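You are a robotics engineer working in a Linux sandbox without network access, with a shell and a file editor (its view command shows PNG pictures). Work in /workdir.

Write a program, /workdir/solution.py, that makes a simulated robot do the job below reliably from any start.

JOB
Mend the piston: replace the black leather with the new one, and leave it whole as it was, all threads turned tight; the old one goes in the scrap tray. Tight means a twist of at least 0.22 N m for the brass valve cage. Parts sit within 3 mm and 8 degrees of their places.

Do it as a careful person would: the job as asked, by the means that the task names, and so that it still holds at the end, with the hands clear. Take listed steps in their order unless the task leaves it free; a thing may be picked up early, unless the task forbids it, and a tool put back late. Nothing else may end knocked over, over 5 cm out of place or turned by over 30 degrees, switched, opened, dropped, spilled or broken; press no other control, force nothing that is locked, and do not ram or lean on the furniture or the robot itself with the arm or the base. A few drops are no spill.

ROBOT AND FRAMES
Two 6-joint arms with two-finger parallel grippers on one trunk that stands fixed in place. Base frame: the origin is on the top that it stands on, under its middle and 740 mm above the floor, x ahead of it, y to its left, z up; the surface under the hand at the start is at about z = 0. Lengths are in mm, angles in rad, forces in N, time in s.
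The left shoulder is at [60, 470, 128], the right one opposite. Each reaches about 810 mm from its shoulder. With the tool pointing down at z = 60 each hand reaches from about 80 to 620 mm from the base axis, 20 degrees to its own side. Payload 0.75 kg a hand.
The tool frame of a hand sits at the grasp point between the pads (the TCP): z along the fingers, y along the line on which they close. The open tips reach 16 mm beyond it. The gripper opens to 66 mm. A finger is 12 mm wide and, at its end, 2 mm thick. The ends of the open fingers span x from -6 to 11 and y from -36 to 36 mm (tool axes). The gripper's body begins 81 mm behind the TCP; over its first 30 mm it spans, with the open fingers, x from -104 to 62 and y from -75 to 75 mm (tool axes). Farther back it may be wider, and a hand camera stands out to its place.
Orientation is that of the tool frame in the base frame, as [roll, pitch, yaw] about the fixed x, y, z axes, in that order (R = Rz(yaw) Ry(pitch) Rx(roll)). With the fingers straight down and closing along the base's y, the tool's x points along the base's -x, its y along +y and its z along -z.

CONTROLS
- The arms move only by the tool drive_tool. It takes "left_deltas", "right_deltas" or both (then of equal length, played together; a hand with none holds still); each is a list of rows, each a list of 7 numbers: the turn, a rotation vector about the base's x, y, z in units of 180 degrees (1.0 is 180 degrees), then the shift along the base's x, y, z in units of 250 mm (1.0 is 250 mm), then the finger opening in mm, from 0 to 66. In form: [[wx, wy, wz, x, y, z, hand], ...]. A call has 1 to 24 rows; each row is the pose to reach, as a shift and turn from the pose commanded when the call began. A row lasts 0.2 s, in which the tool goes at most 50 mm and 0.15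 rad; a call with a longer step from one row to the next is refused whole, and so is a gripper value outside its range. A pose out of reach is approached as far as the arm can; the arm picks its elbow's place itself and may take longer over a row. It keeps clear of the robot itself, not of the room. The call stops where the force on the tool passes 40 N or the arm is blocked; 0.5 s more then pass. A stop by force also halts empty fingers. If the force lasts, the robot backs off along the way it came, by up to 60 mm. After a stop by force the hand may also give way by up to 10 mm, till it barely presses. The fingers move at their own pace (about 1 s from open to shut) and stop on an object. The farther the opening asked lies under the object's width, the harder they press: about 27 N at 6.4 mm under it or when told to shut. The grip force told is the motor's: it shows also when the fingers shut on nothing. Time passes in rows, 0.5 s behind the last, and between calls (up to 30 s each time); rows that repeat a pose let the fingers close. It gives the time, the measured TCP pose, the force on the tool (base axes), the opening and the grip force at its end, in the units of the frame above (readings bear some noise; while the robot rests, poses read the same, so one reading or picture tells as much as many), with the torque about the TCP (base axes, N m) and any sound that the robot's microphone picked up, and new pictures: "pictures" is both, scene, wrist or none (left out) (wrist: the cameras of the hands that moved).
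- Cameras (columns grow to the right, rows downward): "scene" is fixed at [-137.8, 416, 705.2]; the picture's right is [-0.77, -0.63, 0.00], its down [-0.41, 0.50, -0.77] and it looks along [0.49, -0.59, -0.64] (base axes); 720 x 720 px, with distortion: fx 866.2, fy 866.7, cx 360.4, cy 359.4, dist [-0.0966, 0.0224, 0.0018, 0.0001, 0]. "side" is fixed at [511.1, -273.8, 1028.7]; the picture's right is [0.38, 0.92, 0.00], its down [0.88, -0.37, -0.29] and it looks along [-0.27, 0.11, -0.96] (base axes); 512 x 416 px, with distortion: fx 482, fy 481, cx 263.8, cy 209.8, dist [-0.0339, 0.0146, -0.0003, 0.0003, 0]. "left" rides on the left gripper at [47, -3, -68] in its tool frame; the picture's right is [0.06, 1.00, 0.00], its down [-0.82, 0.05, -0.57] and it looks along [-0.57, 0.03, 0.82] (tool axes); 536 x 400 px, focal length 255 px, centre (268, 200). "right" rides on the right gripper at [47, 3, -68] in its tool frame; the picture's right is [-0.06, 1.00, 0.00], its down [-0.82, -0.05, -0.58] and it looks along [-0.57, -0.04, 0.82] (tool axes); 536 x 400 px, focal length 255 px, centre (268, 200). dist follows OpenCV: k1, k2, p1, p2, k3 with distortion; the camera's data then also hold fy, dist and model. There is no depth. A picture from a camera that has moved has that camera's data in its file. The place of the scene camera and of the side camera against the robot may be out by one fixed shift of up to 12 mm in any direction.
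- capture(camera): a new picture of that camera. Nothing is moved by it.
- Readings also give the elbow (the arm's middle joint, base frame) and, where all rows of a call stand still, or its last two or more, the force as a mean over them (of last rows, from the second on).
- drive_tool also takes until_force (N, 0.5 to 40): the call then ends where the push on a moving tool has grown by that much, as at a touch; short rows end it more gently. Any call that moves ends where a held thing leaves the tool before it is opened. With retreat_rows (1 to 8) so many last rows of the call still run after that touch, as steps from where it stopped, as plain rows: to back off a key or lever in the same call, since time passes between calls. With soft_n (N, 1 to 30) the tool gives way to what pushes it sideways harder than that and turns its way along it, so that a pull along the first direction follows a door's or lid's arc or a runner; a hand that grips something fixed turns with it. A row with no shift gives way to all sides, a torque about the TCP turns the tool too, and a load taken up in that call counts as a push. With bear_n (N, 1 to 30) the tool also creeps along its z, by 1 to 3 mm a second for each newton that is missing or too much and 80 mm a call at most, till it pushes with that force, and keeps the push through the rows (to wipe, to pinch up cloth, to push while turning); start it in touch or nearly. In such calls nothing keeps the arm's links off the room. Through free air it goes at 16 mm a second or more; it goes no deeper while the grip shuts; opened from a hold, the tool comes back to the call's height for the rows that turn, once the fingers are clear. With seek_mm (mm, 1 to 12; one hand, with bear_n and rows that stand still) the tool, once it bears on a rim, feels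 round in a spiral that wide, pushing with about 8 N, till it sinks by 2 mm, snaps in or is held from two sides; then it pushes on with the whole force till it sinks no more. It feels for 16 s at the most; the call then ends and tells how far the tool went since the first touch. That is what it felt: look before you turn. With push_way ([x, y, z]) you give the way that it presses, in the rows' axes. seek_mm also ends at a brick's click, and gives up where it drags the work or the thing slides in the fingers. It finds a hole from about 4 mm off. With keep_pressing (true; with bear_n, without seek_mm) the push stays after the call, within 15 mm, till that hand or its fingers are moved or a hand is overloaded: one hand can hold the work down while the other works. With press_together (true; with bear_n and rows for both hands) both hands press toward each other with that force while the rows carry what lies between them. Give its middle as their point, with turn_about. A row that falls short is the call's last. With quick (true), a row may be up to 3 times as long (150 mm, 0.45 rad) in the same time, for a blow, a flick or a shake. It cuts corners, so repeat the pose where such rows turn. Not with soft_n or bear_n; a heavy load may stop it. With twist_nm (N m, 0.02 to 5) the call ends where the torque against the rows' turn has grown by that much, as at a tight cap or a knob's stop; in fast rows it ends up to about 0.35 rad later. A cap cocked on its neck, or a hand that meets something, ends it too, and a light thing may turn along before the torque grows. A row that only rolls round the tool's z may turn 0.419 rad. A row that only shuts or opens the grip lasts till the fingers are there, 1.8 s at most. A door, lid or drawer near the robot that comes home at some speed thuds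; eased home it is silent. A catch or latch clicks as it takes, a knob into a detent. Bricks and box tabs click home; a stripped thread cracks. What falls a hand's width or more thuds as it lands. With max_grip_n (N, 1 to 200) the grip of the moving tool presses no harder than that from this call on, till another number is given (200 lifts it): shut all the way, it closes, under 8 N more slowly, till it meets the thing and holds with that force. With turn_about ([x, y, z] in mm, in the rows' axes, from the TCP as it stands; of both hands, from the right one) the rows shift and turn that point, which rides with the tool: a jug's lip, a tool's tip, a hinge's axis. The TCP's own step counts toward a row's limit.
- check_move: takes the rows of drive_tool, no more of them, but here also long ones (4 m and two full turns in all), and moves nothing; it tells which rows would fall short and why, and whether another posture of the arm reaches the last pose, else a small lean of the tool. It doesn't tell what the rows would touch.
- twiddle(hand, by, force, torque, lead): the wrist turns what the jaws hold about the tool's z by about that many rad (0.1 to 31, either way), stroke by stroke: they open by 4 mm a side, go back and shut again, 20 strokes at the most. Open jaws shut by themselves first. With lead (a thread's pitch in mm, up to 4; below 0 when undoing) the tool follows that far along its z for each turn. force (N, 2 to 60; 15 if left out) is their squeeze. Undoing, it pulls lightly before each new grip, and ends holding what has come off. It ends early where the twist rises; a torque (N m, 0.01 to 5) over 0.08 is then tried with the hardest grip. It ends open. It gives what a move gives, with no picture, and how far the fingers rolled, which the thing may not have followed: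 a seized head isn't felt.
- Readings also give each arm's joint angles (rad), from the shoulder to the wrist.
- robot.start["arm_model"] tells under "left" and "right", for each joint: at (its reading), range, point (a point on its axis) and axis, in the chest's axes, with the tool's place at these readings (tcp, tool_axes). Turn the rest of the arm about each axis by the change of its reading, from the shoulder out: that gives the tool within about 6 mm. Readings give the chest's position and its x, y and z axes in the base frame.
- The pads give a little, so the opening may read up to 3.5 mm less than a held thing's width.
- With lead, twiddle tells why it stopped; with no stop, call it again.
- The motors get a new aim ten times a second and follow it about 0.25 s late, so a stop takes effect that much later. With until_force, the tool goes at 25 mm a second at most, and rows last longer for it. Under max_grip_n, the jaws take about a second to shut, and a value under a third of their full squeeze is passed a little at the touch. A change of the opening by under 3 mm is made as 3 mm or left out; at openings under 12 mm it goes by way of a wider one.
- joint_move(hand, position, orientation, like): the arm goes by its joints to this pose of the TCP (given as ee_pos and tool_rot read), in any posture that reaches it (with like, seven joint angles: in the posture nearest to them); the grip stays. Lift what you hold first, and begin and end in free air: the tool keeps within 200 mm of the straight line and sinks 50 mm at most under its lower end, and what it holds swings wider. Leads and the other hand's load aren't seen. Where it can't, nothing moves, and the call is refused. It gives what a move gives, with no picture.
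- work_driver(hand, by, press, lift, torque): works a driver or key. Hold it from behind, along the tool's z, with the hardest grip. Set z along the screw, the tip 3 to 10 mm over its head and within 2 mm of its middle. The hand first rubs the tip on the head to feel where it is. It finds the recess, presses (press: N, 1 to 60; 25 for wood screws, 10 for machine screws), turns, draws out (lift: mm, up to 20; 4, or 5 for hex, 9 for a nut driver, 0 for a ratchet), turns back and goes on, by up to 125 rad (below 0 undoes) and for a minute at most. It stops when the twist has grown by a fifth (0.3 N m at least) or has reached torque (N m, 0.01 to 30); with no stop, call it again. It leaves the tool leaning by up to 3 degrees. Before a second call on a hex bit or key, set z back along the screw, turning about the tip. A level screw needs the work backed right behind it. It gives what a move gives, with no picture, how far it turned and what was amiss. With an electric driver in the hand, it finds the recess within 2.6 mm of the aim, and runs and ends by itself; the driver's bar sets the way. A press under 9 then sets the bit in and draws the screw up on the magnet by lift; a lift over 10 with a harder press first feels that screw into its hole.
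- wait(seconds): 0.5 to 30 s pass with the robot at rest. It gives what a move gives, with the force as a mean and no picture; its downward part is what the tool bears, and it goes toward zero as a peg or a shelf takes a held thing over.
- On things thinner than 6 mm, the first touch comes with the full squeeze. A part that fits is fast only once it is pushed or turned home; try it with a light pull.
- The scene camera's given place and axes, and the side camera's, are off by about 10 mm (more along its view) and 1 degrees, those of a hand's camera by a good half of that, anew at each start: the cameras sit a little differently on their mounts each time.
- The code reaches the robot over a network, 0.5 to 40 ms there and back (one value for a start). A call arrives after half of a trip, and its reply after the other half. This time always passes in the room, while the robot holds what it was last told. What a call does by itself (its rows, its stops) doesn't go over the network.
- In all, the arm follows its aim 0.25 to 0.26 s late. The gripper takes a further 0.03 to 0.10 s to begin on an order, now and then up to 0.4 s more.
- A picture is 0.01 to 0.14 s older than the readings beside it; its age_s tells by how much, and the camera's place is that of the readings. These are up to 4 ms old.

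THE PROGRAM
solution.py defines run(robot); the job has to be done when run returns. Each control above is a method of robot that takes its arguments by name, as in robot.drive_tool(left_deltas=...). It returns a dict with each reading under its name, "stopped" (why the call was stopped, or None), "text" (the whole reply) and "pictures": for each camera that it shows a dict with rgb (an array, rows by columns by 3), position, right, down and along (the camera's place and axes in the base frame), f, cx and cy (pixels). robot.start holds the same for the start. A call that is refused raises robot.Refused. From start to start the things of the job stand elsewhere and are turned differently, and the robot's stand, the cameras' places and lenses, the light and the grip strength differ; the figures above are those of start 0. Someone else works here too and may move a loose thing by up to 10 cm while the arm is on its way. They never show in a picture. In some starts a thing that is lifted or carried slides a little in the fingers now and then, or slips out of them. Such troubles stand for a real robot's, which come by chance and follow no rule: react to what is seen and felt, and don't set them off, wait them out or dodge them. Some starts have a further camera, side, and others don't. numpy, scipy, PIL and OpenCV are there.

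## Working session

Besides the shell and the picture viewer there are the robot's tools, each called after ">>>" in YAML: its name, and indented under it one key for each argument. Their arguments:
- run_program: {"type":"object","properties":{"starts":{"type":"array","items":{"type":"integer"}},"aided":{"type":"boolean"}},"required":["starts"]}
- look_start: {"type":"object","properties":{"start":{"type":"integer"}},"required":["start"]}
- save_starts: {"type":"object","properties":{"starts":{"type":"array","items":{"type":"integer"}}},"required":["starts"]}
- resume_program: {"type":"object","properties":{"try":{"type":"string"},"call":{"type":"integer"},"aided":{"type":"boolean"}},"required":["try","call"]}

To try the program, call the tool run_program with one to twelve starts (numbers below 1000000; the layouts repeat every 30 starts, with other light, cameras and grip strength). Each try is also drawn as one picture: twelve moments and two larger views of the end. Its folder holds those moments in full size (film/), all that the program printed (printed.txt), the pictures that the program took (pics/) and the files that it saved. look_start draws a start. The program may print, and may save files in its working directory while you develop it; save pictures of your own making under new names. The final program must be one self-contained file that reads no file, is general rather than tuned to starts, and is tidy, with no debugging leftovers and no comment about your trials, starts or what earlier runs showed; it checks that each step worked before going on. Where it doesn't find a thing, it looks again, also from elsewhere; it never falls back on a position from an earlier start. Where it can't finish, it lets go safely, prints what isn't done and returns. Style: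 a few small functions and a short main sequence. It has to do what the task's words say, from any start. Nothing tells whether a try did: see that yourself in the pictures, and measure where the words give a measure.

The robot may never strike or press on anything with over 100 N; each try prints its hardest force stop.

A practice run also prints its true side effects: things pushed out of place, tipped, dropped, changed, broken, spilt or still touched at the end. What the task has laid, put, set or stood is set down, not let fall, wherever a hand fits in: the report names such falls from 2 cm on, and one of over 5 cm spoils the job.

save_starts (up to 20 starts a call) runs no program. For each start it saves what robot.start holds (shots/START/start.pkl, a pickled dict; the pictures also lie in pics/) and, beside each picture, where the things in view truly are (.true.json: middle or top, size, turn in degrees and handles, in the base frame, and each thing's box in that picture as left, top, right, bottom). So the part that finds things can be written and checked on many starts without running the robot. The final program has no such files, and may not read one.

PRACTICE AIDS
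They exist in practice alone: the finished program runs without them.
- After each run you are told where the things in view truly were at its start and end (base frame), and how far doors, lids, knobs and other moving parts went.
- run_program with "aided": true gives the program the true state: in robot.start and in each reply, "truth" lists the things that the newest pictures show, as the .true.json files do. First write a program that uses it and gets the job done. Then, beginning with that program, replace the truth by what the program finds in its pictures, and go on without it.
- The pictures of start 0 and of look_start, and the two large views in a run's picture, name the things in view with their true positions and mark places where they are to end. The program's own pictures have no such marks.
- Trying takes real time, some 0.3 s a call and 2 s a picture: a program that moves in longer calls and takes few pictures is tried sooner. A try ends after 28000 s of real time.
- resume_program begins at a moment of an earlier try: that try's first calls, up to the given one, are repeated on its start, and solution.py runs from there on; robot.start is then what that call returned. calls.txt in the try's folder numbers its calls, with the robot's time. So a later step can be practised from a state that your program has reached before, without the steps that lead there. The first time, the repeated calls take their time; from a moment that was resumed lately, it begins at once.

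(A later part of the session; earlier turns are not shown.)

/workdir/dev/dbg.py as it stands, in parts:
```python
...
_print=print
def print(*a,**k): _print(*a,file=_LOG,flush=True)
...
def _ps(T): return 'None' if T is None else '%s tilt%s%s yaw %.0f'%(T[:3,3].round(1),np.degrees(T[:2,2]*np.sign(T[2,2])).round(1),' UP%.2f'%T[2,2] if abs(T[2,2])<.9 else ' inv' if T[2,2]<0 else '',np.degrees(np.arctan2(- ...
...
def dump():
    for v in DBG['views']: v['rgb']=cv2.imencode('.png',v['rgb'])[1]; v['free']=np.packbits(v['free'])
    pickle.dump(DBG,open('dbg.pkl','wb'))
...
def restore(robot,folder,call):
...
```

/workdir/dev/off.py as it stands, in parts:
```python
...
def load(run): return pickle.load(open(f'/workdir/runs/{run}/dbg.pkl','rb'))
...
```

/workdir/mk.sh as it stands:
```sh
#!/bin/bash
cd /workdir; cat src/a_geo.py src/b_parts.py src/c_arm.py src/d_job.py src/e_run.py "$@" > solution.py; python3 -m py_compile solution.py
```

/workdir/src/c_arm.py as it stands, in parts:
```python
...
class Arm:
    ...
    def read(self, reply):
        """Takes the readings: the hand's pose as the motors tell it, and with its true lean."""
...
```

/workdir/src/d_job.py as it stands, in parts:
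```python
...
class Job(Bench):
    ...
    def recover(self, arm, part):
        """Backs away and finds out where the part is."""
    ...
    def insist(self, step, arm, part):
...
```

```bash
cd /workdir && sed -n 330,640p src/d_job.py; cat src/e_run.py
```

```text
            self.piston, match = self.spot_piston(self.overview(self.right, *place))
            if match > GOOD + .05:
                with suppress(Trouble):
                    self.see_piston(self.heading(), 250, 24)
                    return self.see_piston(self.heading(), 195, 5)
        raise Trouble("the piston was not found")

    def survey(self):
        """Finds the tray, the piston, the leaflet and the new leather."""
        for arm in (self.left, self.right):
            if not arm.calibrate(arm.robot.start["pictures"][arm.side]):
                self.overview(arm, arm.bearing(arm.pose[:3, 3]), 250)
                arm.calibrate(arm.reply["pictures"][arm.side])
        self.find_tray()
        self.rest(self.left)
        self.find_piston()
        results = []
        for place in [(1., 260), (.6, 250), (.2, 250)]:
            view = self.overview(self.right, *place)
            self.note_leaflet(view)
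            results.append(self.spot(self.right, view, self.new, floor((230, -200)), 330, False))
        self.new.pose, match = best(results)
        if match < SURE - .1:
            self.find(self.right, self.new, self.piston[:3, 3])

    def heading(self, turn=-.6):
        """The right hand's heading at the piston."""
        return self.right.bearing(self.piston[:3, 3]) + turn

    def rest(self, arm):
        arm.travel(frame((260, 400 if arm is self.left else -330, 300)) @ DOWN, 290, within=15)

    def close_on(self, arm, part, held):
        if not part.fits(arm.grip(0, part.squeeze)):
            raise Trouble(f"the {part.name} was not gripped")
        arm.held, part.pose = held, None

    # ---- on the table

    def pick_up(self, arm, part):
        """Takes a loose part, after a last look from just above it."""
        for _ in range(5):
            grasp, held = self.grasp_for(arm, part)
            arm.travel(grasp @ up(-45), self.safe())
            view, last = arm.look(), part.pose
            pose, match = self.spot(arm, view, part, floor(part.place()), 45)
            if match < GOOD - .1:
                self.find(arm, part, part.place())
                continue
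            part.pose = pose
            if size(pose[:2, 3] - last[:2, 3]) < 10 and size(pose[:3, 2] - last[:3, 2]) < .2:
                grasp, held = self.grasp_for(arm, part)
                arm.settle(grasp @ up(-32), 2.5)
                arm.lower(grasp, 9)
                self.close_on(arm, part, held)
                return arm.move(up(30) @ arm.pose, 10)
        raise Trouble(f"the {part.name} could not be picked up")

    def fetch(self, arm, part):
        """Gets a loose part into the hand from above; a toppled one is first set upright."""
        for _ in range(5):
            if arm.held is None:
                self.pick_up(arm, part)
            if arm.slant() < (.6 if part is self.worn else .3):
                return
            self.park(arm, part)
        raise Trouble(f"the {part.name} could not be set upright")

    def set_down(self, arm, part, ground, heading, stance=HERE):
        """Lowers the held part till the ground bears it, lets go and draws the hand back."""
        above = arm.eased(hand_for(ground, heading, arm.held @ inv(stance), 14))
        if arm.lower(above, 6):
            arm.lower(up(-24) @ above, 2.5)
        if arm.pose[2, 3] > above[2, 3] - 5:
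            raise Trouble(f"the {part.name} met something on its way down")
        part.pose = arm.pose @ arm.held
        arm.release()
        arm.move(arm.pose @ up(-45), 15)

    def park(self, arm, part):
        """Sets the held part down on a free spot, as nearly upright as the hand can lean."""
        if arm.slant() > .3:
            arm.move(arm.eased(up(max(0, 130 - arm.pose[2, 3])) @ arm.pose), 8)
            self.see_held(arm, part)
        stance = part.resting(max(0 if arm.slant() < 1.2 else np.pi / 2, arm.slant() - .73))
        ground, heading = self.free_spot(arm, part, arm.held @ inv(stance))
        arm.travel(hand_for(ground, heading, arm.held @ inv(stance), 25), self.safe(part))
        self.see_held(arm, part)
        self.set_down(arm, part, ground, heading, stance)
        pose, match = self.spot(arm, arm.look(), part, floor(part.place()), 45)
        if match < GOOD:
            raise Trouble(f"the {part.name} is not where it was set down")
        part.pose = pose

    # ---- on the stem

    def draw_off(self, part, height):
        """Lifts the held part straight up from that height till it is clear of the stem."""
        grasp = self.right.pose
        for lift in np.linspace(0, STEM_TOP + 8 - height, int(2 + (STEM_TOP - height) / 12))[1:]:
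            self.right.creep(up(lift) @ grasp, 6)

    def take_off(self, part):
        arm = self.right
        self.see_piston(self.heading(), 150)
        grasp = hand_for(self.piston, self.heading(), part.in_hand(), part.seat)
        arm.settle(grasp @ up(-36), 2.5)
        arm.lower(grasp, 13)
        self.close_on(arm, part, part.in_hand())
        self.stack.remove(part)
        self.draw_off(part, part.seat)

    def thread_on(self, part, heading):
        """Lowers the held part over the stem till it rests; where it catches, aims a little aside."""
        arm, seat = self.right, part.seat + 8 * (part is self.cage)
        arm.travel(hand_for(self.piston, heading, arm.held, STEM_TOP + 10), self.safe(part))
        for aside in [(0, 0), (0, 0), (2, 0), (-2, 0), (0, 2), (0, -2)]:
            self.see_held(arm, part)
            if arm.slant() > .3:
                raise Trouble(f"the {part.name} hangs askew")
            axis = self.piston @ frame((*aside, 0))
            arm.settle(hand_for(axis, heading, arm.held, STEM_TOP + 6), 2.5)
            lowest = seat - 2 + max(0, part.grip - arm.held[2, 3])
            for height, step in [(115, 6), (99, 2.7), (lowest + 6, 6), (lowest, 2)]:
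                if not arm.lower(hand_for(axis, heading, arm.held, height), step):
                    break
            height = self.height_of(arm.pose @ arm.held)
            if height < seat + 12:
                self.stack.append(part)
                arm.release(min(OPEN, arm.width + (6 if part is self.ring else 20)))
                arm.creep(up(14) @ arm.pose, 7)
                return arm.release()
            self.draw_off(part, height)
        raise Trouble(f"the {part.name} does not go onto the stem")

    def grip_cage(self, height, wound):
        """Takes the cage by two flats, with the wrist wound back for a stroke; gives the cage's height."""
        arm, heading = self.right, self.heading(wound)
        arm.settle(hand_for(self.piston, heading, self.cage.in_hand(), height + 8), 3)
        pose, match = self.see_on_stem(arm.look(), self.cage, height - 9, height + 5)
        if match < GOOD:
            raise Trouble("the valve cage is not seen on the piston")
        arm.settle(frame(apply(pose, (0, 0, self.cage.grip))) @ spin(nearest_flat(pose, heading)) @ DOWN)
        self.close_on(arm, self.cage, self.cage.in_hand())
        return self.height_of(pose)

    def stroke(self, angle):
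        """Turns the held cage on its thread; False where it binds."""
        try:
            self.right.roll(angle, twist_nm=.3)
        except Trouble:
            if not self.cage.fits(self.right.width):
                raise
            return False
        return True

    def unscrew(self):
        """Turns the cage by half turns till it rises no more, and lifts it off."""
        self.see_piston(self.heading(-np.pi / 2), 195)
        heights = [self.grip_cage(self.cage.seat + 5, -np.pi / 2)]
        while len(heights) < 3 or heights[-1] - heights[-3] > 1 or heights[-1] < self.cage.seat + 5:
            if len(heights) > 15:
                raise Trouble("the valve cage does not come loose")
            if heights[-1] < self.cage.seat + 2:
                self.right.roll(np.pi)
            else:
                self.stroke(np.pi)
            self.right.release(52)
            heights.append(self.grip_cage(heights[-1] + 1, -np.pi / 2))
        self.stack.remove(self.cage)
        self.draw_off(self.cage, heights[-1])

    def tighten(self, free):
        """Turns on in small steps for half a turn; True once the twist has grown well over the free running one."""
        arm, turned, twists = self.right, 0., [0., 0.]
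        while turned < np.pi or (twists[-1] > .2 and turned < np.pi + .3):
            step = .02 if twists[-1] > .17 or turned < .1 else .05
            arm.roll(-step)
            turned += step
            twists.append(arm.torque[2] - free)
            if twists[-1] > TIGHT and twists[-2] > TIGHT / 2:
                arm.roll(.03)
                return True
        return False

    def screw_on(self):
        """Runs the cage down by half turns, and the last of the way by feel."""
        self.see_piston(self.heading(np.pi / 2), 195)
        arm, height, twists, runs = self.right, self.cage.seat + 8, [], True
        for _ in range(16):
            height = self.grip_cage(height - 1, np.pi / 2)
            if runs and height > self.cage.seat + 2:
                runs = self.stroke(-np.pi)
                twists += [arm.torque[2]] * runs
            elif self.tighten(np.clip(np.median(twists or [.1]), 0, .15)):
                return arm.release()
            arm.release(52)
        raise Trouble("the valve cage does not get tight")

    # ---- whole steps, which go on from wherever the part is

    def lift_off(self, part):
        if part is self.cage:
            self.unscrew()
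        else:
            self.take_off(part)

    def remove(self, part):
        if part in self.stack:
            self.lift_off(part)
        if self.right.held is not None:
            self.park(self.right, part)

    def mount(self, part):
        if part not in self.stack:
            self.fetch(self.right, part)
            self.thread_on(part, self.heading())
        if part is self.cage:
            self.screw_on()
        view = self.see_piston(self.heading(), 195 if part is self.cage else 150)
        pose, match = self.see_on_stem(view, part, part.seat - 4, part.seat + 9)
        if match < GOOD:
            raise Trouble(f"the {part.name} is not seen on the piston")
        if self.height_of(pose) > part.seat + {CAGE: 2.5, RING: 7}.get(part.shape, 4):
            self.lift_off(part)
            raise Trouble(f"the {part.name} did not reach its seat")

    def hand_on(self, part):
        """Sets the part down anew where both arms reach it."""
        self.fetch(self.right, part)
        self.park(self.right, part)

    def scrap(self, part):
        arm = self.left
        if arm.held is not None:
            self.park(arm, part)
        if size(part.place()[:2] - arm.shoulder) > 560 > size(part.place()[:2] - self.right.shoulder):
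            self.rest(arm)
            self.insist(self.hand_on, self.right, part)
        self.rest(self.right)
        if not self.is_in_tray(part):
            self.tray = arm.trim(self.tray)
            self.find(arm, part, part.place())
            self.fetch(arm, part)
            self.see_tray()
            ground = floor(self.tray[:3, 3]) @ up(4)
            arm.travel(hand_for(ground, self.tray_heading(), arm.held, 45), 120, 3)
            self.see_held(arm, part)
            self.set_down(arm, part, ground, self.tray_heading())
            if not self.is_in_tray(part):
                raise Trouble(f"the {part.name} is not seen in the tray")
        self.rest(arm)

    # ---- when a step has failed

    def is_on_stem(self, part):
        """Looks whether the part sits on the piston, and notes it."""
        self.stack = [other for other in self.stack if other is not part] + [part]
        with suppress(Trouble):
            pose, match = self.see_on_stem(self.see_piston(self.heading(), 195), part, part.seat - 3, part.seat + 9)
            if match > GOOD + .08 and abs(self.height_of(pose) - part.seat - 3) < 8:
                return True
        self.stack.remove(part)
        self.see_piston(self.heading(), 195)
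        return False

    def back_off(self, arm, part):
        arm.move(arm.eased(arm.pose @ up(-np.clip(self.safe(part) - arm.pose[2, 3], 0, 110))), 8)

    def recover(self, arm, part):
        """Backs away and finds out where the part is."""
        last = arm.pose[:3, 3] if part.pose is None else part.place()
        if arm.held is None or part in self.stack or not part.fits(arm.grip(0, part.squeeze)):
            arm.release()
        self.back_off(arm, part)
        if arm.held is None:
            part.pose = None
            near = part in self.stack or size(last[:2] - self.piston[:2, 3]) < 80
            if not (self.is_in_tray(part) if arm is self.left else near and self.is_on_stem(part)):
                self.find(arm, part, last)

    def insist(self, step, arm, part):
        for attempt in range(7):
            try:
                if attempt:
                    self.recover(arm, part)
                return step(part)
            except Trouble as trouble:
                print(f"Setback: {trouble}.")
        raise Trouble(f"every try with the {part.name} failed")

    def let_go(self, arm, part):
        """Sets down what the hand still holds, on a free spot or else straight below, and draws it back."""
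        with suppress(Trouble):
            if arm.held is not None and part not in self.stack:
                self.park(arm, part)
        with suppress(Trouble):
            if arm.held is not None:
                arm.move(arm.pose)
                arm.lower(up(15 - arm.pose[2, 3]) @ arm.pose, 3)
        with suppress(Trouble):
            arm.release()
            self.back_off(arm, part)


def run(robot):
    job = Job(robot)
    steps = [(job.remove, job.right, part) for part in (job.cage, job.upper, job.ring, job.worn)]
    steps += [(job.mount, job.right, part) for part in (job.new, job.ring, job.upper, job.cage)]
    steps += [(job.scrap, job.left, job.worn)]
    try:
        job.survey()
        while steps:
            job.insist(*steps[0])
            steps.pop(0)
        print("The piston is mended and tight, and the black leather is in the scrap tray.")
    except Trouble as trouble:
        print(f"Stopped: {trouble}. Not done:", ", ".join(f"{step.__name__} the {part.name}" for step, _, part in steps))
        for arm in (job.left, job.right):
            job.let_go(arm, steps[0][2])
```

```bash
cd /workdir && cat dev/dbg.py dev/x1.py dev/x2.py dev/off.py dev/t17.py dev/sh.py; ls runs | tail -30
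```

```text
# ---- debug
import pickle, time, sys, os
np.set_printoptions(precision=2, suppress=True, linewidth=220)
DBG=dict(n=0,moves=[],views=[],snaps={})
os.makedirs('dbg',exist_ok=True)
_LOG=open('log.txt','w')
_print=print
def print(*a,**k): _print(*a,file=_LOG,flush=True)
def _who(d=2,n=3):
    out=[];f=sys._getframe(d)
    while f and len(out)<n:
        if not f.f_code.co_name.startswith(('<','w_','best','insist')): out.append(f.f_code.co_name)
        f=f.f_back
    return '<'.join(out)
def _ps(T): return 'None' if T is None else '%s tilt%s%s yaw %.0f'%(T[:3,3].round(1),np.degrees(T[:2,2]*np.sign(T[2,2])).round(1),' UP%.2f'%T[2,2] if abs(T[2,2])<.9 else ' inv' if T[2,2]<0 else '',np.degrees(np.arctan2(-T[0,1],T[1,1])))
def _draw(view,parts,pose,others,tag):
    DBG['n']+=1
    im=cv2.resize(np.clip(view.image,0,255).astype(np.uint8),None,fx=2,fy=2,interpolation=cv2.INTER_CUBIC)
    if pose is not None:
        for u in view.pixels(apply(pose,visible(view,parts,pose,others)[:,:3])): cv2.circle(im,tuple(np.round(((np.clip(u,-999,999)+.5)*2-.5)*16).astype(int)),16,(0,255,255),-1,cv2.LINE_AA,4)
    cv2.putText(im,'%d %s'%(DBG['n'],tag),(5,790),0,.9,(255,255,0),2); cv2.imwrite('dbg/%03d.jpg'%DBG['n'],im[...,::-1],[1,85])
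FITS=[]
_fit=fit
def w_fit(views,parts,guess,spread,others=(),**k):
    pose,m=_fit(views,parts,guess,spread,others,**k); FITS.append((pose,m,views[0],parts,others)); return pose,m
fit=w_fit
def _seeing(cls,name):
    f=getattr(cls,name)
    def w_(s,*a,**k):
        del FITS[:]; t=time.process_time(); r=None
        try: r=f(s,*a,**k); return r
        finally:
            if FITS:
                mine=[x for x in FITS if isinstance(r,tuple) and x[0] is r[0]] or FITS
                pose,m,view,parts,others=max(mine,key=lambda x:x[1]); _draw(view,parts,pose,others,'%s<%s %.2f'%(name,_who(),m))
                extra=''
                if name=='see_held': extra='held %s oval %.3f'%(_ps(a[0].held),1-parts[0][1][1,1])
                if name=='see_top': extra='off %s'%(inv(s.piston)@pose@up(70 if s.cage in s.stack else 10))[:3,3].round(1)
                if name=='see_on_stem': extra='h=%.1f'%(inv(s.piston)@pose)[2,3]
                if name=='spot': extra='stances '+str([round(max([x[1] for x in FITS if lo<x[0][2,2]<hi] or [0]),2) for lo,hi in ((.7,2),(-2,-.7),(-.7,.7))])
                print('  [%d/v%d]'%(DBG['n'],getattr(view,'no',-1)),name+'<'+_who(2,2),'m=%.2f'%m,_ps(pose),extra,'%.1fs'%(time.process_time()-t))
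            else: print('  ',name,'nothing')
    setattr(cls,name,w_)
for _n in 'spot_piston spot_tray spot see_on_stem see_held is_in_tray see_top'.split(): _seeing(Bench,_n)
_trim=Arm.trim
def w_trim(s,u):
    r=_trim(s,u); print('  trim',_who(2,2),'m=%.2f'%FITS[-1][1],_ps(u),'->',r[:3,3].round(1),'skew',np.degrees(s.skew).round(1)); return r
Arm.trim=w_trim
_seeing(Arm,'calibrate')
_move=Arm.move
def w_move(s,goal,*a,**k):
    p0=s.pose
    try: return _move(s,goal,*a,**k)
    finally: DBG['moves'].append(dict(who=_who(),t=s.reply['time_s'],side=s.side,start=p0,goal=goal,pose=s.pose,F=s.force,T=s.torque,sag=s.sag.copy(),way=s.way.copy(),w=s.width,stop=s.reply['stopped'],truth=s.reply.get('truth')))
Arm.move=w_move
_look=Arm.look
def w_look(s):
    v=_look(s); v.no=len(DBG['views']); DBG['views'].append(dict(who=_who(),n=DBG['n']+1,call=CALLS[0],rgb=s.reply['pictures'][s.side]['rgb'],f=v.focus,camera=v.camera,free=v.free>0,pose=s.pose,width=s.width,side=s.side,truth=s.reply.get('truth'))); return v
Arm.look=w_look
CALLS=[0]
_drive=Arm.drive
def w_drive(s,*a,**k):
    CALLS[0]+=1
    try: return _drive(s,*a,**k)
    finally:
        t=s.reply['text']
        if 'sound' in t or 'thud' in t or 'crack' in t: print('  SOUND',[l for l in t.split('\n') if 'sound' in l or 'thud' in l or 'crack' in l],_who(2,4))
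        if 'out of reach' in t: print('  SHORT call',CALLS[0],[l for l in t.split('\n') if 'out of reach' in l],_who(2,4),_ps(s.pose),s.joints)
        if s.reply['stopped']: print('  STOPPED call',CALLS[0],s.reply['stopped'],_who(2,4),_ps(s.pose),s.force,s.width)
Arm.drive=w_drive
def _wrap(name):
    f=getattr(Job,name)
    def w_(s,*a,**k):
        if name in LOUD: snap(s); print('%s %s call %d t=%.0f'%(name,' '.join(x.name for x in a if isinstance(x,Part)),CALLS[0],max(s.right.reply['time_s'],s.left.reply['time_s'])))
        try: r=f(s,*a,**k)
        except Trouble as e:
            if not getattr(e,'told',0): print('  TROUBLE in',name,e); e.told=1
            raise
        if name=='close_on' and a[1].shape is not CAGE: print('  -> width',a[0].width)
        if name=='roomiest': print('  -> roomiest',_ps(r[0]),'crowding %.0f'%s.crowding(a[1],[r[0]])[0])
        if name=='set_down': print('  -> set down',_ps(a[1].pose),'over ground %.1f'%(inv(a[2])@a[1].pose)[2,3])
        return r
    w_.__name__=name; setattr(Job,name,w_)
LOUD='survey remove mount scrap recover screw_on'.split(); TELL='close_on roomiest set_down draw_off'.split(); LOUD.append('straighten')
for _n in LOUD+TELL:
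    if hasattr(Job,_n): _wrap(_n)
def dump():
    for v in DBG['views']: v['rgb']=cv2.imencode('.png',v['rgb'])[1]; v['free']=np.packbits(v['free'])
    pickle.dump(DBG,open('dbg.pkl','wb'))
_roll=Arm.roll
TW=[]
def w_roll(s,*a,**k):
    p=s.pose; _roll(s,*a,**k); g=gap(p,s.pose)
    if abs(a[0])>1: print('  roll %.2f got %.2f drift'%(a[0],g[5]),g[:3],'T',s.torque[2],'w',s.width)
    else:
        TW.append(s.torque[2])
        if a[0]>0: print('  twists',len(TW),TW[-12:]); del TW[:]
Arm.roll=w_roll
_lower=Arm.lower
def w_lower(s,*a,**k):
    r=_lower(s,*a,**k)
    if not r: print('  contact',_who(2,2),'z=%.1f'%s.pose[2,3],'goal z=%.1f'%a[0][2,3])
    return r
Arm.lower=w_lower
import copy,types
def snap(job):
    plain=lambda o:{k:copy.deepcopy(v) for k,v in o.__dict__.items() if isinstance(v,(np.ndarray,float,int,type(None),str,bool))}
    DBG['snaps'][CALLS[0]]=dict(job=plain(job),right=plain(job.right),left=plain(job.left),parts=[plain(p) for p in job.parts],stack=[job.parts.index(p) for p in job.stack],table={a.side:v for a,v in job.table.items()})
def restore(robot,folder,call):
    job=Job(types.SimpleNamespace(start=pickle.load(open('/workdir/shots/0/start.pkl','rb'))))
    s=pickle.load(open(f'/workdir/runs/{folder}/dbg.pkl','rb'))['snaps'][call]
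    job.__dict__.update(s['job']); job.stack=[job.parts[i] for i in s['stack']]; job.robot=robot; CALLS[0]=call
    job.table={getattr(job,k):v for k,v in s['table'].items()}
    for p,d in zip(job.parts,s['parts']): p.__dict__.update({k:v for k,v in d.items() if k in ('pose','seat')})
    for a in (job.right,job.left):
        a.__dict__.update(s[a.side]); a.robot=robot
        if robot: a.read(robot.start)
    return job

_run=run
START=int(os.getcwd().split('start')[-1])
def truth(a,name): return [(t['centre'],t['tilt']) for t in a.reply.get('truth') or [] if t['name']==name and 'centre' in t]
def knock(job,part,rng):
    """practice: pushes the standing cage over"""
    a=job.right; p=part.pose[:3,3]; tree=job.obstacles(part)
    ways=[w for w in rng.permutation(16)*np.pi/8 if all(tree.query(p+[k*np.cos(w),k*np.sin(w),z])[0]>r for k,z,r in ((90,20,60),(-45,100,60)))]
    w=ways[0]; d=np.array([np.cos(w),np.sin(w),0]); b=a.bearing(p); h=b+(w-b+np.pi/2)%np.pi-np.pi/2
    a.grip(14); g=frame(p-40*d+[0,0,90],(0,0,h))@DOWN
    a.travel(g,job.safe()); a.move(frame(62*d)@g,8); a.move(up(100)@a.pose); a.release()
    print('KNOCKED',CALLS[0]); snap(job); job.find(a,part,p); print('TRUTH',truth(a,'brass valve cage'))
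def strip(job):
    a=job.right; print('STRIP TEST',CALLS[0]); job.grip_cage(72,np.pi/2); T=[]
    for i in range(70):
        a.roll(-.02); T.append(a.torque[2])
        if T[-1]>1.6: break
    print(T); a.roll(.05); a.release(); a.move(up(60)@a.pose)
def topple(robot):
    job=Job(robot); job.survey(); a=job.right; part=job.cage; rng=np.random.default_rng(START)
    job.insist(job.remove,a,part)
    for i in range(2):
        knock(job,part,rng)
        job.insist(lambda p: job.fetch(a,p),a,part); print('FETCHED'); job.park(a,part)
    job.insist(job.mount,a,part); strip(job)
def run(robot):
    import traceback
    try: MODES.get(START,_run)(robot)
    except Exception: print(traceback.format_exc())
    finally: dump(); _print(open('log.txt').read()[-150:])
MODES={5:topple,28:topple,2:topple}

def run(robot):
    job=restore(robot,'025_start7',16); a=job.right; a.aim=a.pose; a.opening=52
    def shot(tag):
        r=robot.capture(camera='right')
        print(tag,_ps(a.pose),a.width,a.force,a.torque,[(t['centre'],t['yaw'],t['tilt']) for t in r.get('truth') or [] if 'cage' in t['name'] or 'body' in t['name']])
    a.drive([frame((0,5,0))@a.aim]*2); a.grip(0); shot('shut')
    for i in range(8):
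        a.drive([up(3)@a.aim]*2); shot('up')
    _print(open('log.txt').read())
import pickle,numpy as np,types,glob,sys,time
exec(''.join(open('/workdir/src/'+f).read() for f in ['a_geo.py','b_parts.py','c_arm.py','d_job.py']))
np.set_printoptions(precision=2,suppress=True,linewidth=200)
def load(run): return pickle.load(open(f'/workdir/runs/{run}/dbg.pkl','rb'))
def mkview(v):
    rgb=cv2.imdecode(v['rgb'],1); w=View(dict(rgb=rgb,f=v['f'],cx=268,cy=200),v['camera']); w.free=np.unpackbits(v['free']).reshape(400,536).astype(np.float32); return w
def ps(T): return '%s tilt%s yaw %.1f'%(T[:3,3].round(1),np.degrees(T[:2,2]*np.sign(T[2,2])).round(1),np.degrees(np.arctan2(-T[0,1],T[1,1])))
def draw(view,parts=None,pose=None,others=(),tag='',k=2):
    im=cv2.resize(np.clip(view.image,0,255).astype(np.uint8),None,fx=k,fy=k,interpolation=cv2.INTER_CUBIC)
    if pose is not None:
        for u in view.pixels(apply(pose,visible(view,parts,pose,others)[:,:3])): cv2.circle(im,tuple(np.round(((np.clip(u,-999,999)+.5)*k-.5)*16).astype(int)),12,(0,255,255),-1,cv2.LINE_AA,4)
    cv2.putText(im,tag,(5,im.shape[0]-8),0,.45*k,(255,255,0),1); return im[...,::-1]
def sheet(ims,out,cols=3):
    ims=list(ims)+[ims[0]*0]*(-len(ims)%cols); cv2.imwrite('/workdir/pics/'+out,np.vstack([np.hstack(ims[i:i+cols]) for i in range(0,len(ims),cols)]))
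import copy
def rest(folder,call=None,D=None):
    job=Job(types.SimpleNamespace(start=pickle.load(open('/workdir/shots/0/start.pkl','rb'))))
    S=(D or load(folder))['snaps']; s=S[max(k for k in S if call is None or k<=call)]
    job.__dict__.update(s['job']); job.stack=[job.parts[i] for i in s['stack']]
    job.table={getattr(job,k):v for k,v in s['table'].items()}
    for p,d in zip(job.parts,s['parts']): p.__dict__.update({k:v for k,v in d.items() if k in ('pose','seat')})
    for a in (job.right,job.left): a.__dict__.update(s[a.side])
    return job
exec(open('/workdir/dev/off.py').read())
r,t0,t1=sys.argv[1],float(sys.argv[2]),float(sys.argv[3])
D=load(r)
for m in D['moves']:
    if t0<=m['t']<=t1:
        tr={t['name']:t for t in m['truth'] or [] if 'centre' in t}
        print('%.0f %-22s'%(m['t'],m['who'][:22]),'goal',m['goal'][:3,3].round(1),'miss',(m['pose'][:3,3]-m['goal'][:3,3]).round(1),'F',m['F'],'w',m['w'],tr.get('brass poppet',{}).get('centre'))
import sys,cv2,numpy as np
# usage: sh.py cols run:n,n,n ...
cols=int(sys.argv[1]); ims=[]
for a in sys.argv[2:]:
    r,ns=a.split(':')
    for n in ns.split(','):
        im=cv2.imread(f'/workdir/runs/{r}/dbg/{int(n):03d}.jpg'); cv2.putText(im,r,(5,30),0,1,(0,255,255),2); ims.append(cv2.resize(im,None,fx=.5*(3/cols)**.7,fy=.5*(3/cols)**.7,interpolation=cv2.INTER_AREA))
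ims+=[ims[0]*0]*(-len(ims)%cols); cv2.imwrite('/workdir/pics/s.jpg',np.vstack([np.hstack(ims[i:i+cols]) for i in range(0,len(ims),cols)]))
022_start13
022_start19
022_start28
022_start3
022_start4
023_start0
024_start11
024_start13
024_start18
024_start19
024_start2
024_start20
024_start22
024_start28
024_start3
024_start4
025_start10
025_start13
025_start2
025_start20
025_start22
025_start28
025_start29
025_start5
025_start6
025_start7
025_start8
025_start9
026_start7
027_start7
```

```bash
cd /workdir && python3 - <<'E'
exec(open('dev/off.py').read())
for r in ['025_start7','025_start29']:
    D=load(r); print(r,sorted(D['snaps']))
E
sed -n 1,70p runs/025_start7/log.txt | cut -c1-200; grep -n "call\|TROUBLE\|Setback" runs/025_start29/log.txt | cut -c1-160 | head -40
```

```text
025_start7 [0, 16, 120, 125, 136, 141, 150, 155, 164, 170, 180, 192, 195, 201, 210, 213, 217, 223, 227, 231, 235]
025_start29 [0, 16, 128, 159, 195, 233, 288, 293, 298, 302, 306, 310]
survey  call 0 t=0
  [1/v-1] calibrate<survey<run m=0.98 [-1.  -0.4  1.2] tilt[-0.2 -0.6] yaw 0  0.7s
  [2/v-1] calibrate<survey<run m=0.97 [-1.8  2.4  7.2] tilt[0.2 0.2] yaw 0  0.7s
  [3/v0] spot_tray<find_tray<survey m=0.93 [320.6 132.7 -10.1] tilt[-1.2 -0.9] yaw -86  4.2s
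  [4/v1] spot_piston<find_piston<survey m=0.66 [ 353.9 -192.7   -8.2] tilt[0.3 1.4] yaw -3  1.0s
  [5/v2] spot_piston<find_piston<survey m=0.64 [ 361.3 -196.   -10.6] tilt[0.  0.4] yaw -3  1.0s
  [6/v3] spot_piston<find_piston<survey m=0.69 [ 352.9 -188.9   -5.7] tilt[-2.1 -0.8] yaw -4  0.9s
  [7/v4] see_piston<find_piston<survey m=0.65 [ 349.6 -182.4   -3.2] tilt[-2.1 -0.3] yaw -3  0.4s
  [8/v5] see_piston<find_piston<survey m=0.64 [ 349.3 -181.3   -2.2] tilt[-2.5  0.6] yaw -3  0.4s
  [9/v1] spot<survey<run m=0.66 [ 232.9 -295.7  -11.6] tilt[-0.6 -0.5] yaw -0 stances [0.66, 0, 0] 0.3s
  [10/v2] spot<survey<run m=0.58 [ 240.6 -305.4  -11.9] tilt[-2.1  0.1] yaw 0 stances [0.58, 0, 0] 0.2s
  [11/v3] spot<survey<run m=0.68 [ 228.1 -295.2   -2.8] tilt[-1.8  0.6] yaw 0 stances [0.68, 0, 0] 0.2s
remove valve cage call 16 t=35
  [12/v6] see_piston<unscrew<lift_off m=0.64 [ 348.7 -181.4    0.9] tilt[-1.  0.] yaw -3  0.4s
  [13/v7] see_on_stem<grip_cage<unscrew m=0.63 [ 348.3 -175.7   70.2] tilt[0.3 0.1] yaw -63 h=69.3 0.3s
  roll 3.14 got 3.13 drift [-0.7  0.4  1.1] T -0.06 w 30.8
  [14/v8] see_on_stem<grip_cage<unscrew m=0.68 [ 347.  -177.4   71. ] tilt[0.8 1.6] yaw -64 h=70.1 0.3s
  roll 3.14 got 3.13 drift [-0.6  0.7  1.3] T -0.06 w 30.8
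  [15/v9] see_on_stem<grip_cage<unscrew m=0.68 [ 346.4 -177.3   72.4] tilt[1.1 1.5] yaw -66 h=71.5 0.3s
  roll 3.14 got 3.13 drift [-1.6  2.3  1.5] T -0.07 w 30.8
  [16/v10] see_on_stem<grip_cage<unscrew m=0.70 [ 346.5 -177.2   73.2] tilt[1.1 1.6] yaw -68 h=72.3 0.3s
  roll 3.14 got 3.13 drift [-1.8 -0.9  2.2] T -0.05 w 30.8
  [17/v11] see_on_stem<grip_cage<unscrew m=0.69 [ 346.5 -176.9   74. ] tilt[1.1 1.4] yaw -71 h=73.1 0.3s
  roll 3.14 got 3.13 drift [0.1 1.1 1.5] T -0.05 w 30.8
  [18/v12] see_on_stem<grip_cage<unscrew m=0.63 [ 347.4 -175.9   74.6] tilt[0.4 0.6] yaw -74 h=73.7 0.3s
  roll 3.14 got 3.13 drift [-0.6  1.   1.7] T -0.07 w 30.8
  [19/v13] see_on_stem<grip_cage<unscrew m=0.72 [ 346.7 -177.4   76.1] tilt[1.1 1.6] yaw -76 h=75.2 0.3s
  roll 3.14 got 3.12 drift [ 3.  -0.7  1.3] T -0.12 w 30.8
  [20/v14] see_on_stem<grip_cage<unscrew m=0.69 [ 346.9 -177.4   77.3] tilt[0.9 1.6] yaw -78 h=76.4 0.3s
  roll 3.14 got 3.12 drift [-0.5 -1.4  1.4] T -0.1 w 30.8
  [21/v15] see_on_stem<grip_cage<unscrew m=0.69 [ 347.3 -177.9   78.3] tilt[0.8 1.6] yaw -79 h=77.4 0.3s
  roll 3.14 got 3.13 drift [-0.3 -1.1  0.3] T -0.06 w 30.8
  [22/v16] see_on_stem<grip_cage<unscrew m=0.60 [ 347.7 -174.4   78.6] tilt[ 0.2 -0.6] yaw -19 h=77.7 0.3s
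  roll 3.14 got 3.13 drift [ 2.3 -1.3 -0.1] T -0.07 w 30.8
  [23/v17] see_on_stem<grip_cage<unscrew m=0.58 [ 347.4 -174.4   79.1] tilt[ 0.2 -0.5] yaw -20 h=78.2 0.3s
  roll 3.14 got 3.14 drift [1.1 0.  0.1] T -0.02 w 30.8
  [24/v18] see_on_stem<grip_cage<unscrew m=0.59 [ 347.5 -174.7   78.7] tilt[-0.  -0.4] yaw -20 h=77.8 0.3s
  roll 3.14 got 3.12 drift [-0.9 -1.1  4.5] T -0.12 w 30.8
  [25/v19] see_on_stem<grip_cage<unscrew m=0.69 [ 347.4 -177.7   78.2] tilt[0.8 1.6] yaw -23 h=77.3 0.3s
  STOPPED call 120 stopped in row 7 (right hand): the held thing left the tool; the commanded pose is now the measured one roll<unscrew<lift_off<remove [ 345.5 -183.3  169.1] tilt[ 0.1 -1.5] inv yaw 6
  TROUBLE in remove stopped in row 7 (right hand): the held thing left the tool; the commanded pose is now the measured one
Setback: stopped in row 7 (right hand): the held thing left the tool; the commanded pose is now the measured one.
recover valve cage call 120 t=275
  [26/v20] see_piston<is_on_stem<recover m=0.66 [ 348.8 -182.3   -2. ] tilt[-0.8  1.9] yaw -3  0.4s
  [27/v20] see_on_stem<is_on_stem<recover m=0.72 [ 347.6 -179.4   78. ] tilt[0.8 2.3] yaw 36 h=80.0 0.3s
remove valve cage call 125 t=285
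  [28/v21] see_piston<unscrew<lift_off m=0.75 [ 348.  -182.2   -1.5] tilt[0.2 1.9] yaw -3  0.4s
  [29/v22] see_on_stem<grip_cage<unscrew m=0.72 [ 347.5 -177.9   78.9] tilt[0.7 1.8] yaw -24 h=80.5 0.3s
  STOPPED call 136 stopped in row 6 (right hand): the held thing left the tool; the commanded pose is now the measured one roll<unscrew<lift_off<remove [ 353.7 -173.4  169. ] tilt[-0.7  0.6] inv yaw 4
  TROUBLE in remove stopped in row 6 (right hand): the held thing left the tool; the commanded pose is now the measured one
Setback: stopped in row 6 (right hand): the held thing left the tool; the commanded pose is now the measured one.
recover valve cage call 136 t=302
  [30/v23] see_piston<is_on_stem<recover m=0.73 [ 347.1 -181.9   -0.3] tilt[0.1 2.3] yaw -3  0.4s
  [31/v23] see_on_stem<is_on_stem<recover m=0.73 [ 347.6 -178.7   78.5] tilt[0.8 2.3] yaw 36 h=78.9 0.3s
remove valve cage call 141 t=311
  [32/v24] see_piston<unscrew<lift_off m=0.73 [ 348.3 -182.4   -1.2] tilt[-0.6  2.1] yaw -3  0.4s
  [33/v25] see_on_stem<grip_cage<unscrew m=0.71 [ 347.7 -177.9   78.6] tilt[0.7 1.8] yaw -24 h=79.9 0.3s
  STOPPED call 150 stopped in row 10 (right hand): the held thing left the tool; the commanded pose is now the measured one roll<unscrew<lift_off<remove [ 351.4 -181.8  168.6] tilt[0.3 0.3] inv yaw 99
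  TROUBLE in remove stopped in row 10 (right hand): the held thing left the tool; the commanded pose is now the measured one
Setback: stopped in row 10 (right hand): the held thing left the tool; the commanded pose is now the measured one.
recover valve cage call 150 t=326
  [34/v26] see_piston<is_on_stem<recover m=0.71 [ 348.3 -182.1   -1.2] tilt[0.3 2.7] yaw -3  0.4s
  [35/v26] see_on_stem<is_on_stem<recover m=0.72 [ 348.  -179.    78.4] tilt[0.7 2.1] yaw -26 h=79.6 0.3s
remove valve cage call 155 t=338
  [36/v27] see_piston<unscrew<lift_off m=0.76 [ 348.  -182.2   -0.8] tilt[0.3 2.4] yaw -3  0.4s
  [37/v28] see_on_stem<grip_cage<unscrew m=0.70 [ 347.6 -178.4   78.8] tilt[0.6 1.9] yaw -27 h=79.7 0.3s
  STOPPED call 164 stopped in row 13 (right hand): the held thing left the tool; the commanded pose is now the measured one roll<unscrew<lift_off<remove [ 353.8 -179.2  167.3] tilt[-0.3  0.8] inv yaw 
  TROUBLE in remove stopped in row 13 (right hand): the held thing left the tool; the commanded pose is now the measured one
Setback: stopped in row 13 (right hand): the held thing left the tool; the commanded pose is now the measured one.
recover valve cage call 164 t=353
1:survey  call 0 t=0
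13:remove valve cage call 16 t=35
41:remove upper leather call 128 t=271
49:remove spacer ring call 159 t=313
57:remove black leather call 195 t=363
65:mount new leather call 233 t=415
74:  TROUBLE in mount the piston does not look as it should
75:Setback: the piston does not look as it should.
76:recover new leather call 288 t=486
78:  TROUBLE in recover the piston does not look as it should
79:Setback: the piston does not look as it should.
80:recover new leather call 293 t=491
82:  TROUBLE in recover the piston does not look as it should
83:Setback: the piston does not look as it should.
84:recover new leather call 298 t=496
86:  TROUBLE in recover the piston does not look as it should
87:Setback: the piston does not look as it should.
88:recover new leather call 302 t=499
90:  TROUBLE in recover the piston does not look as it should
91:Setback: the piston does not look as it should.
92:recover new leather call 306 t=503
94:  TROUBLE in recover the piston does not look as it should
95:Setback: the piston does not look as it should.
96:recover new leather call 310 t=506
98:  TROUBLE in recover the piston does not look as it should
99:Setback: the piston does not look as it should.
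```

```bash
cd /workdir && cat > dev/x2.py <<'E'

START=int(os.getcwd().split('start')[-1])
def body(a): return [(t['name'],t['centre'],t['tilt']) for t in a.reply.get('truth') or [] if 'centre' in t and ('cage' in t['name'] or 'body' in t['name'] or 'poppet' in t['name'])]
def run(robot):
    import traceback
    try:
        folder,call,idx={29:('025_start29',288,1),7:('025_start7',201,4)}[START]
        job=restore(robot,folder,call); a=job.right; part=job.parts[idx]
        print('held',a.held is not None,[p.name for p in job.stack],_ps(a.aim),_ps(a.pose),body(a))
        job.recover(a,part); print(body(a),[p.name for p in job.stack])
        job.insist(job.mount if START==29 else job.remove,a,part); print(body(a))
    except Exception: print(traceback.format_exc())
    finally: dump(); _print(open('log.txt').read())
E
sed -i 's/; strip(job)$//' dev/x1.py; ./mk.sh dev/dbg.py dev/x2.py; sed -n 70,110p runs/025_start7/log.txt | cut -c1-170
```

```text
recover valve cage call 164 t=353
  [38/v29] see_piston<is_on_stem<recover m=0.76 [ 347.1 -181.6   -0. ] tilt[0.6 2.9] yaw -3  0.4s
  [39/v29] see_on_stem<is_on_stem<recover m=0.70 [ 347.5 -178.4   78.4] tilt[0.7 2.3] yaw 36 h=78.5 0.3s
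remove valve cage call 170 t=367
  [40/v30] see_piston<unscrew<lift_off m=0.74 [ 348.2 -182.5   -1.2] tilt[-0.3  2.7] yaw -3  0.4s
  [41/v31] see_on_stem<grip_cage<unscrew m=0.73 [ 347.2 -177.9   78.7] tilt[0.7 1.9] yaw -24 h=80.1 0.3s
  STOPPED call 180 stopped in row 6 (right hand): the held thing left the tool; the commanded pose is now the measured one roll<unscrew<lift_off<remove [ 346.4 -174.7  16
  TROUBLE in remove stopped in row 6 (right hand): the held thing left the tool; the commanded pose is now the measured one
Setback: stopped in row 6 (right hand): the held thing left the tool; the commanded pose is now the measured one.
recover valve cage call 180 t=382
  [42/v32] see_piston<is_on_stem<recover m=0.60 [ 346.9 -182.2   -0.2] tilt[2.  3.2] yaw -3  0.4s
  [43/v32] see_on_stem<is_on_stem<recover m=0.40 [ 349.3 -173.9   75.8] tilt[2.4 3.4] yaw 15 h=76.3 0.3s
  [44/v33] spot<find<recover m=0.53 [ 398.7 -156.3   21.3] tilt[0.  4.6] yaw -23 stances [0.53, 0.42, 0.47] 1.8s
  [45/v34] spot<find<recover m=0.54 [ 235.8 -305.2   15.7] tilt[-7.9  3.6] yaw 33 stances [0.55, 0.46, 0.41] 2.9s
  [46/v35] spot<find<recover m=0.55 [ 414.6 -107.9   -7.7] tilt[1.7 1.2] yaw 49 stances [0.55, 0.39, 0.53] 2.3s
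remove valve cage call 192 t=409
remove upper leather call 192 t=409
  [47/v36] see_piston<take_off<lift_off m=0.39 [ 348.  -180.6   -0.1] tilt[1.5 3.1] yaw -3  0.4s
  TROUBLE in remove the piston does not look as it should
Setback: the piston does not look as it should.
recover upper leather call 195 t=416
  [48/v37] see_piston<is_on_stem<recover m=0.45 [ 347.5 -182.3   -1. ] tilt[1.  3.2] yaw -3  0.4s
  TROUBLE in recover the piston does not look as it should
Setback: the piston does not look as it should.
recover upper leather call 201 t=422
  [49/v38] see_piston<is_on_stem<recover m=0.46 [ 347.6 -181.7    0.2] tilt[1.6 1.5] yaw -3  0.4s
  [50/v38] see_on_stem<is_on_stem<recover m=0.43 [ 353.  -174.4   66.3] tilt[1.3 1.3] yaw 11 h=66.5 0.1s
  [51/v39] spot<find<recover m=0.54 [ 427.  -119.8   19.3] tilt[ 13.4 -54.8] UP0.18 yaw -77 stances [0, 0, 0.65] 0.6s
  [52/v40] spot<find<recover m=0.70 [ 237.4 -305.2   11.6] tilt[2.1 1.8] yaw 0 stances [0.7, 0.58, 0] 0.4s
remove upper leather call 210 t=435
remove spacer ring call 210 t=435
  [53/v41] see_piston<take_off<lift_off m=0.38 [ 347.7 -179.6   -0.7] tilt[1.2 1.2] yaw -3  0.4s
  TROUBLE in remove the piston does not look as it should
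Setback: the piston does not look as it should.
recover spacer ring call 213 t=440
  [54/v42] see_piston<is_on_stem<recover m=0.41 [ 347.2 -181.4   -0.7] tilt[1.6 2. ] yaw -3  0.3s
  TROUBLE in recover the piston does not look as it should
Setback: the piston does not look as it should.
recover spacer ring call 217 t=444
  [55/v43] see_piston<is_on_stem<recover m=0.42 [ 347.4 -182.2   -1.3] tilt[1.6 3.5] yaw -3  0.3s
  TROUBLE in recover the piston does not look as it should
```

>>> resume_program:
  try: "025_start29"
  call: 288
  aided: true

```text
start 29: the program ran to its end; ended at 515 s after 24 calls; force stops 0; side effects: none; picture: runs/028_start29/film.png
truly, at the start (base frame, mm): piston body middle [295.0, -120.0, 61.0], turned -90.0 degrees; new leather middle [205.0, -347.0, 9.0], turned -54.0 degrees; brass spacer ring middle [295.0, -120.0, 55.0], turned -90.0 degrees; new leather middle [295.0, -120.0, 77.0], turned -90.0 degrees; brass poppet middle [295.0, -120.0, 109.0], turned -90.0 degrees; brass valve cage middle [295.0, -120.0, 116.0], turned -90.0 degrees; black leather middle [295.0, -120.0, 47.0], turned -90.0 degrees; scrap tray top [297.0, 80.0, 4.0], turned -33.0 degrees; scrap tray middle [297.0, 80.0, 15.0], turned -123.0 degrees; piston leaflet middle [490.0, -392.0, 133.0], turned -91.0 degrees
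truly, at the end (base frame, mm): piston body middle [295.0, -120.0, 61.0], turned -90.0 degrees; new leather middle [294.0, -120.0, 47.0], turned 4.0 degrees; brass spacer ring middle [291.0, -399.0, 13.0], turned -12.0 degrees; new leather middle [310.0, -277.0, 9.0], turned -32.0 degrees; brass poppet middle [296.0, -120.0, 109.0], turned -96.0 degrees; brass valve cage middle [135.0, -174.0, 45.0], turned -5.0 degrees; black leather middle [162.0, -36.0, 9.0], turned -33.0 degrees; scrap tray top [297.0, 80.0, 4.0], turned -33.0 degrees; scrap tray middle [297.0, 80.0, 15.0], turned -123.0 degrees; piston leaflet middle [490.0, -392.0, 133.0], turned -91.0 degrees
held False ['new leather'] [ 292.4 -116.7  150.1] tilt[ 1.7 -1.7] inv yaw 23 [ 291.6 -117.8  152.3] tilt[ 1.9 -2.3] inv yaw 24 [('piston body', [292.0, -115.0, 63.0], 8), ('brass poppet', [288.0, -108.0, 111.0], 8), ('brass valve cage', [135.0, -174.0, 45.0], 0)]
recover new leather call 288 t=486
  [1/v0] see_top<see_piston<is_on_stem m=0.70 [ 282.3 -101.5  110.8] tilt[-1.7  3.2] yaw -7 off [ -4.8   8.5 119.4] 1.1s
straighten  call 292 t=490
  [2/v1] see_top<see_piston<is_on_stem m=0.68 [ 287.7 -114.2  106.4] tilt[ 1.1 -3. ] yaw -6 off [  0.1  -0.  116.7] 0.1s
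  trim see_piston<is_on_stem m=0.66 [ 284.3 -109.5   -0.2] tilt[ 1.8 -2.6] yaw -6 -> [ 290.4 -118.3   -0. ] skew [-2.9  1.2  0. ]
  [3/v1] see_on_stem<is_on_stem<recover m=0.78 [ 289.5 -118.1   38.5] tilt[0.2 0.2] yaw 24 h=38.5 0.1s
[('piston body', [295.0, -120.0, 61.0], 0), ('brass poppet', [296.0, -120.0, 109.0], 0), ('brass valve cage', [135.0, -174.0, 45.0], 0)] ['new leather']
mount new leather call 310 t=513
  [4/v2] see_top<see_piston<mount m=0.72 [ 289.2 -118.6  111.1] tilt[0.8 0.8] yaw -7 off [ -1.9  -0.8 119.9] 0.1s
  trim see_piston<mount m=0.73 [ 289.8 -117.7    1.1] tilt[ 0.7 -0. ] yaw -7 -> [ 291.6 -117.8    1.1] skew [-3.5  0.9  0. ]
  [5/v2] see_on_stem<mount<run m=0.70 [ 291.4 -117.7   39.3] tilt[ 0.2 -0.1] yaw 23 h=38.2 0.1s
[('piston body', [295.0, -120.0, 61.0], 0), ('brass poppet', [296.0, -120.0, 109.0], 0), ('brass valve cage', [135.0, -174.0, 45.0], 0)]
```

```bash
cd /workdir && sed -i "s/('025_start7',201,4)/('025_start7',180,4)/" dev/x2.py && ./mk.sh dev/dbg.py dev/x2.py
```

```text
(no output)
```

>>> resume_program:
  try: "025_start7"
  call: 180
  aided: true

```text
start 7: the program ran to its end; ended at 457 s after 55 calls; force stops 0; side effects: none; picture: runs/029_start7/film.png
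truly, at the start (base frame, mm): piston body middle [345.0, -170.0, 61.0], turned -90.0 degrees; new leather middle [230.0, -282.0, 9.0], turned -48.0 degrees; brass spacer ring middle [345.0, -170.0, 55.0], turned -90.0 degrees; new leather middle [345.0, -170.0, 77.0], turned -90.0 degrees; brass poppet middle [345.0, -170.0, 109.0], turned -90.0 degrees; brass valve cage middle [345.0, -170.0, 116.0], turned -90.0 degrees; black leather middle [345.0, -170.0, 47.0], turned -90.0 degrees; scrap tray top [318.0, 138.0, 4.0], turned 3.0 degrees; piston leaflet middle [531.0, -459.0, 133.0], turned -82.0 degrees; scrap tray middle [318.0, 138.0, 15.0], turned -87.0 degrees
truly, at the end (base frame, mm): piston body middle [345.0, -170.0, 61.0], turned -88.0 degrees; new leather middle [230.0, -282.0, 9.0], turned -48.0 degrees; brass spacer ring middle [345.0, -169.0, 55.0], turned -90.0 degrees; new leather middle [345.0, -170.0, 77.0], turned -89.0 degrees; brass poppet middle [345.0, -170.0, 109.0], turned -88.0 degrees; brass valve cage middle [180.0, -165.0, 45.0], turned -20.0 degrees; black leather middle [345.0, -170.0, 47.0], turned -88.0 degrees; scrap tray top [318.0, 138.0, 4.0], turned 3.0 degrees; scrap tray middle [318.0, 138.0, 15.0], turned -87.0 degrees
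pper leather', 'valve cage'] [ 346.4 -174.7  167.7] tilt[-1.4  2.5] inv yaw 52 [ 346.5 -174.9  167.8] tilt[-1.4  2.5] inv yaw 52 [('piston body', [350.0, -165.0, 64.0], 10), ('brass poppet', [356.0, -159.0, 111.0], 10), ('brass valve cage', [357.0, -158.0, 126.0], 10)]
recover valve cage call 180 t=382
  [1/v0] see_top<see_piston<is_on_stem m=0.71 [ 347.7 -178.8   78.6] tilt[0.7 2.1] yaw -24 off [  0.2  -0.9 149.4] 0.2s
  trim see_piston<is_on_stem m=0.67 [ 348.4 -181.9   -0.9] tilt[0.2 2.2] yaw -3 -> [ 348.9 -174.5   -1. ] skew [ 1.4 -1.7  0. ]
  [2/v0] see_on_stem<is_on_stem<recover m=0.71 [ 348.  -174.4   78.5] tilt[ 0.5 -0.1] yaw -23 h=79.6 0.4s
[('piston body', [345.0, -170.0, 61.0], 0), ('brass poppet', [345.0, -171.0, 109.0], 0), ('brass valve cage', [345.0, -170.0, 124.0], 0)] ['black leather', 'spacer ring', 'upper leather', 'valve cage']
remove valve cage call 185 t=392
  [3/v1] see_top<see_piston<unscrew m=0.74 [ 347.7 -174.2   78.5] tilt[ 0.5 -0.4] yaw 36 off [ -0.3  -0.4 149.5] 0.2s
  trim see_piston<unscrew m=0.72 [ 348.4 -174.1   -1.1] tilt[ 0.  -0.2] yaw -3 -> [ 348.4 -174.9   -1.1] skew [ 1.2 -1.5  0. ]
  [4/v2] see_on_stem<grip_cage<unscrew m=0.73 [ 347.9 -174.8   78.7] tilt[ 0.5 -0.1] yaw -84 h=79.7 0.4s
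  STOPPED call 197 stopped in row 3 (right hand): the torque grew by the amount asked; the commanded pose is now the measured one roll<stroke<unscrew<lift_off [ 348.  -174.9  170.5] tilt[-0.3 -0.2] inv yaw -20 [0.9, 0.2, 0.2] 30.8
  [5/v3] see_on_stem<grip_cage<unscrew m=0.72 [ 347.6 -174.8   78.3] tilt[ 0.6 -0.1] yaw -21 h=79.4 0.4s
  STOPPED call 205 stopped in row 3 (right hand): the torque grew by the amount asked; the commanded pose is now the measured one roll<stroke<unscrew<lift_off [ 348.7 -175.5  168. ] tilt[ 0.3 -0.9] inv yaw -20 [0.9, 1.1, -0.5] 30.8
  [6/v4] see_on_stem<grip_cage<unscrew m=0.72 [ 347.7 -174.9   78.8] tilt[ 0.6 -0.1] yaw -22 h=79.8 0.4s
  -> roomiest [ 185.  -170.    89.5] tilt[-0. -0.] inv yaw 67 crowding 0
  [7/v5] see_held<park<remove m=0.71 [ 185.2 -168.3   24.7] tilt[ 0.2 -0.6] yaw 68 held [-0.1  0.9 90. ] tilt[-0.3  0.6] inv yaw -0 oval 0.000 0.2s
  contact set_down<park z=88.4 goal z=79.5
  -> set down [ 185.7 -168.7   -1.6] tilt[-0.2 -0.5] yaw 68 over ground -1.6
  [8/v6] spot<park<remove m=0.76 [ 185.5 -170.    -1.6] tilt[0.2 0.4] yaw 8 stances [0.76, 0.41, 0] 0.8s
[('piston body', [345.0, -170.0, 61.0], 0), ('brass poppet', [345.0, -170.0, 109.0], 0), ('brass valve cage', [180.0, -165.0, 45.0], 0)]
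```

```bash
cd /workdir && sed -i "s/('025_start7',180,4)/('025_start7',201,4)/; s/        print('held'/        job.stack=[job.worn,job.ring,job.upper,job.cage]; job.cage.pose=None; job.upper.pose=None\n        print('held'/" dev/x2.py && ./mk.sh dev/dbg.py dev/x2.py
```

```text
(no output)
```

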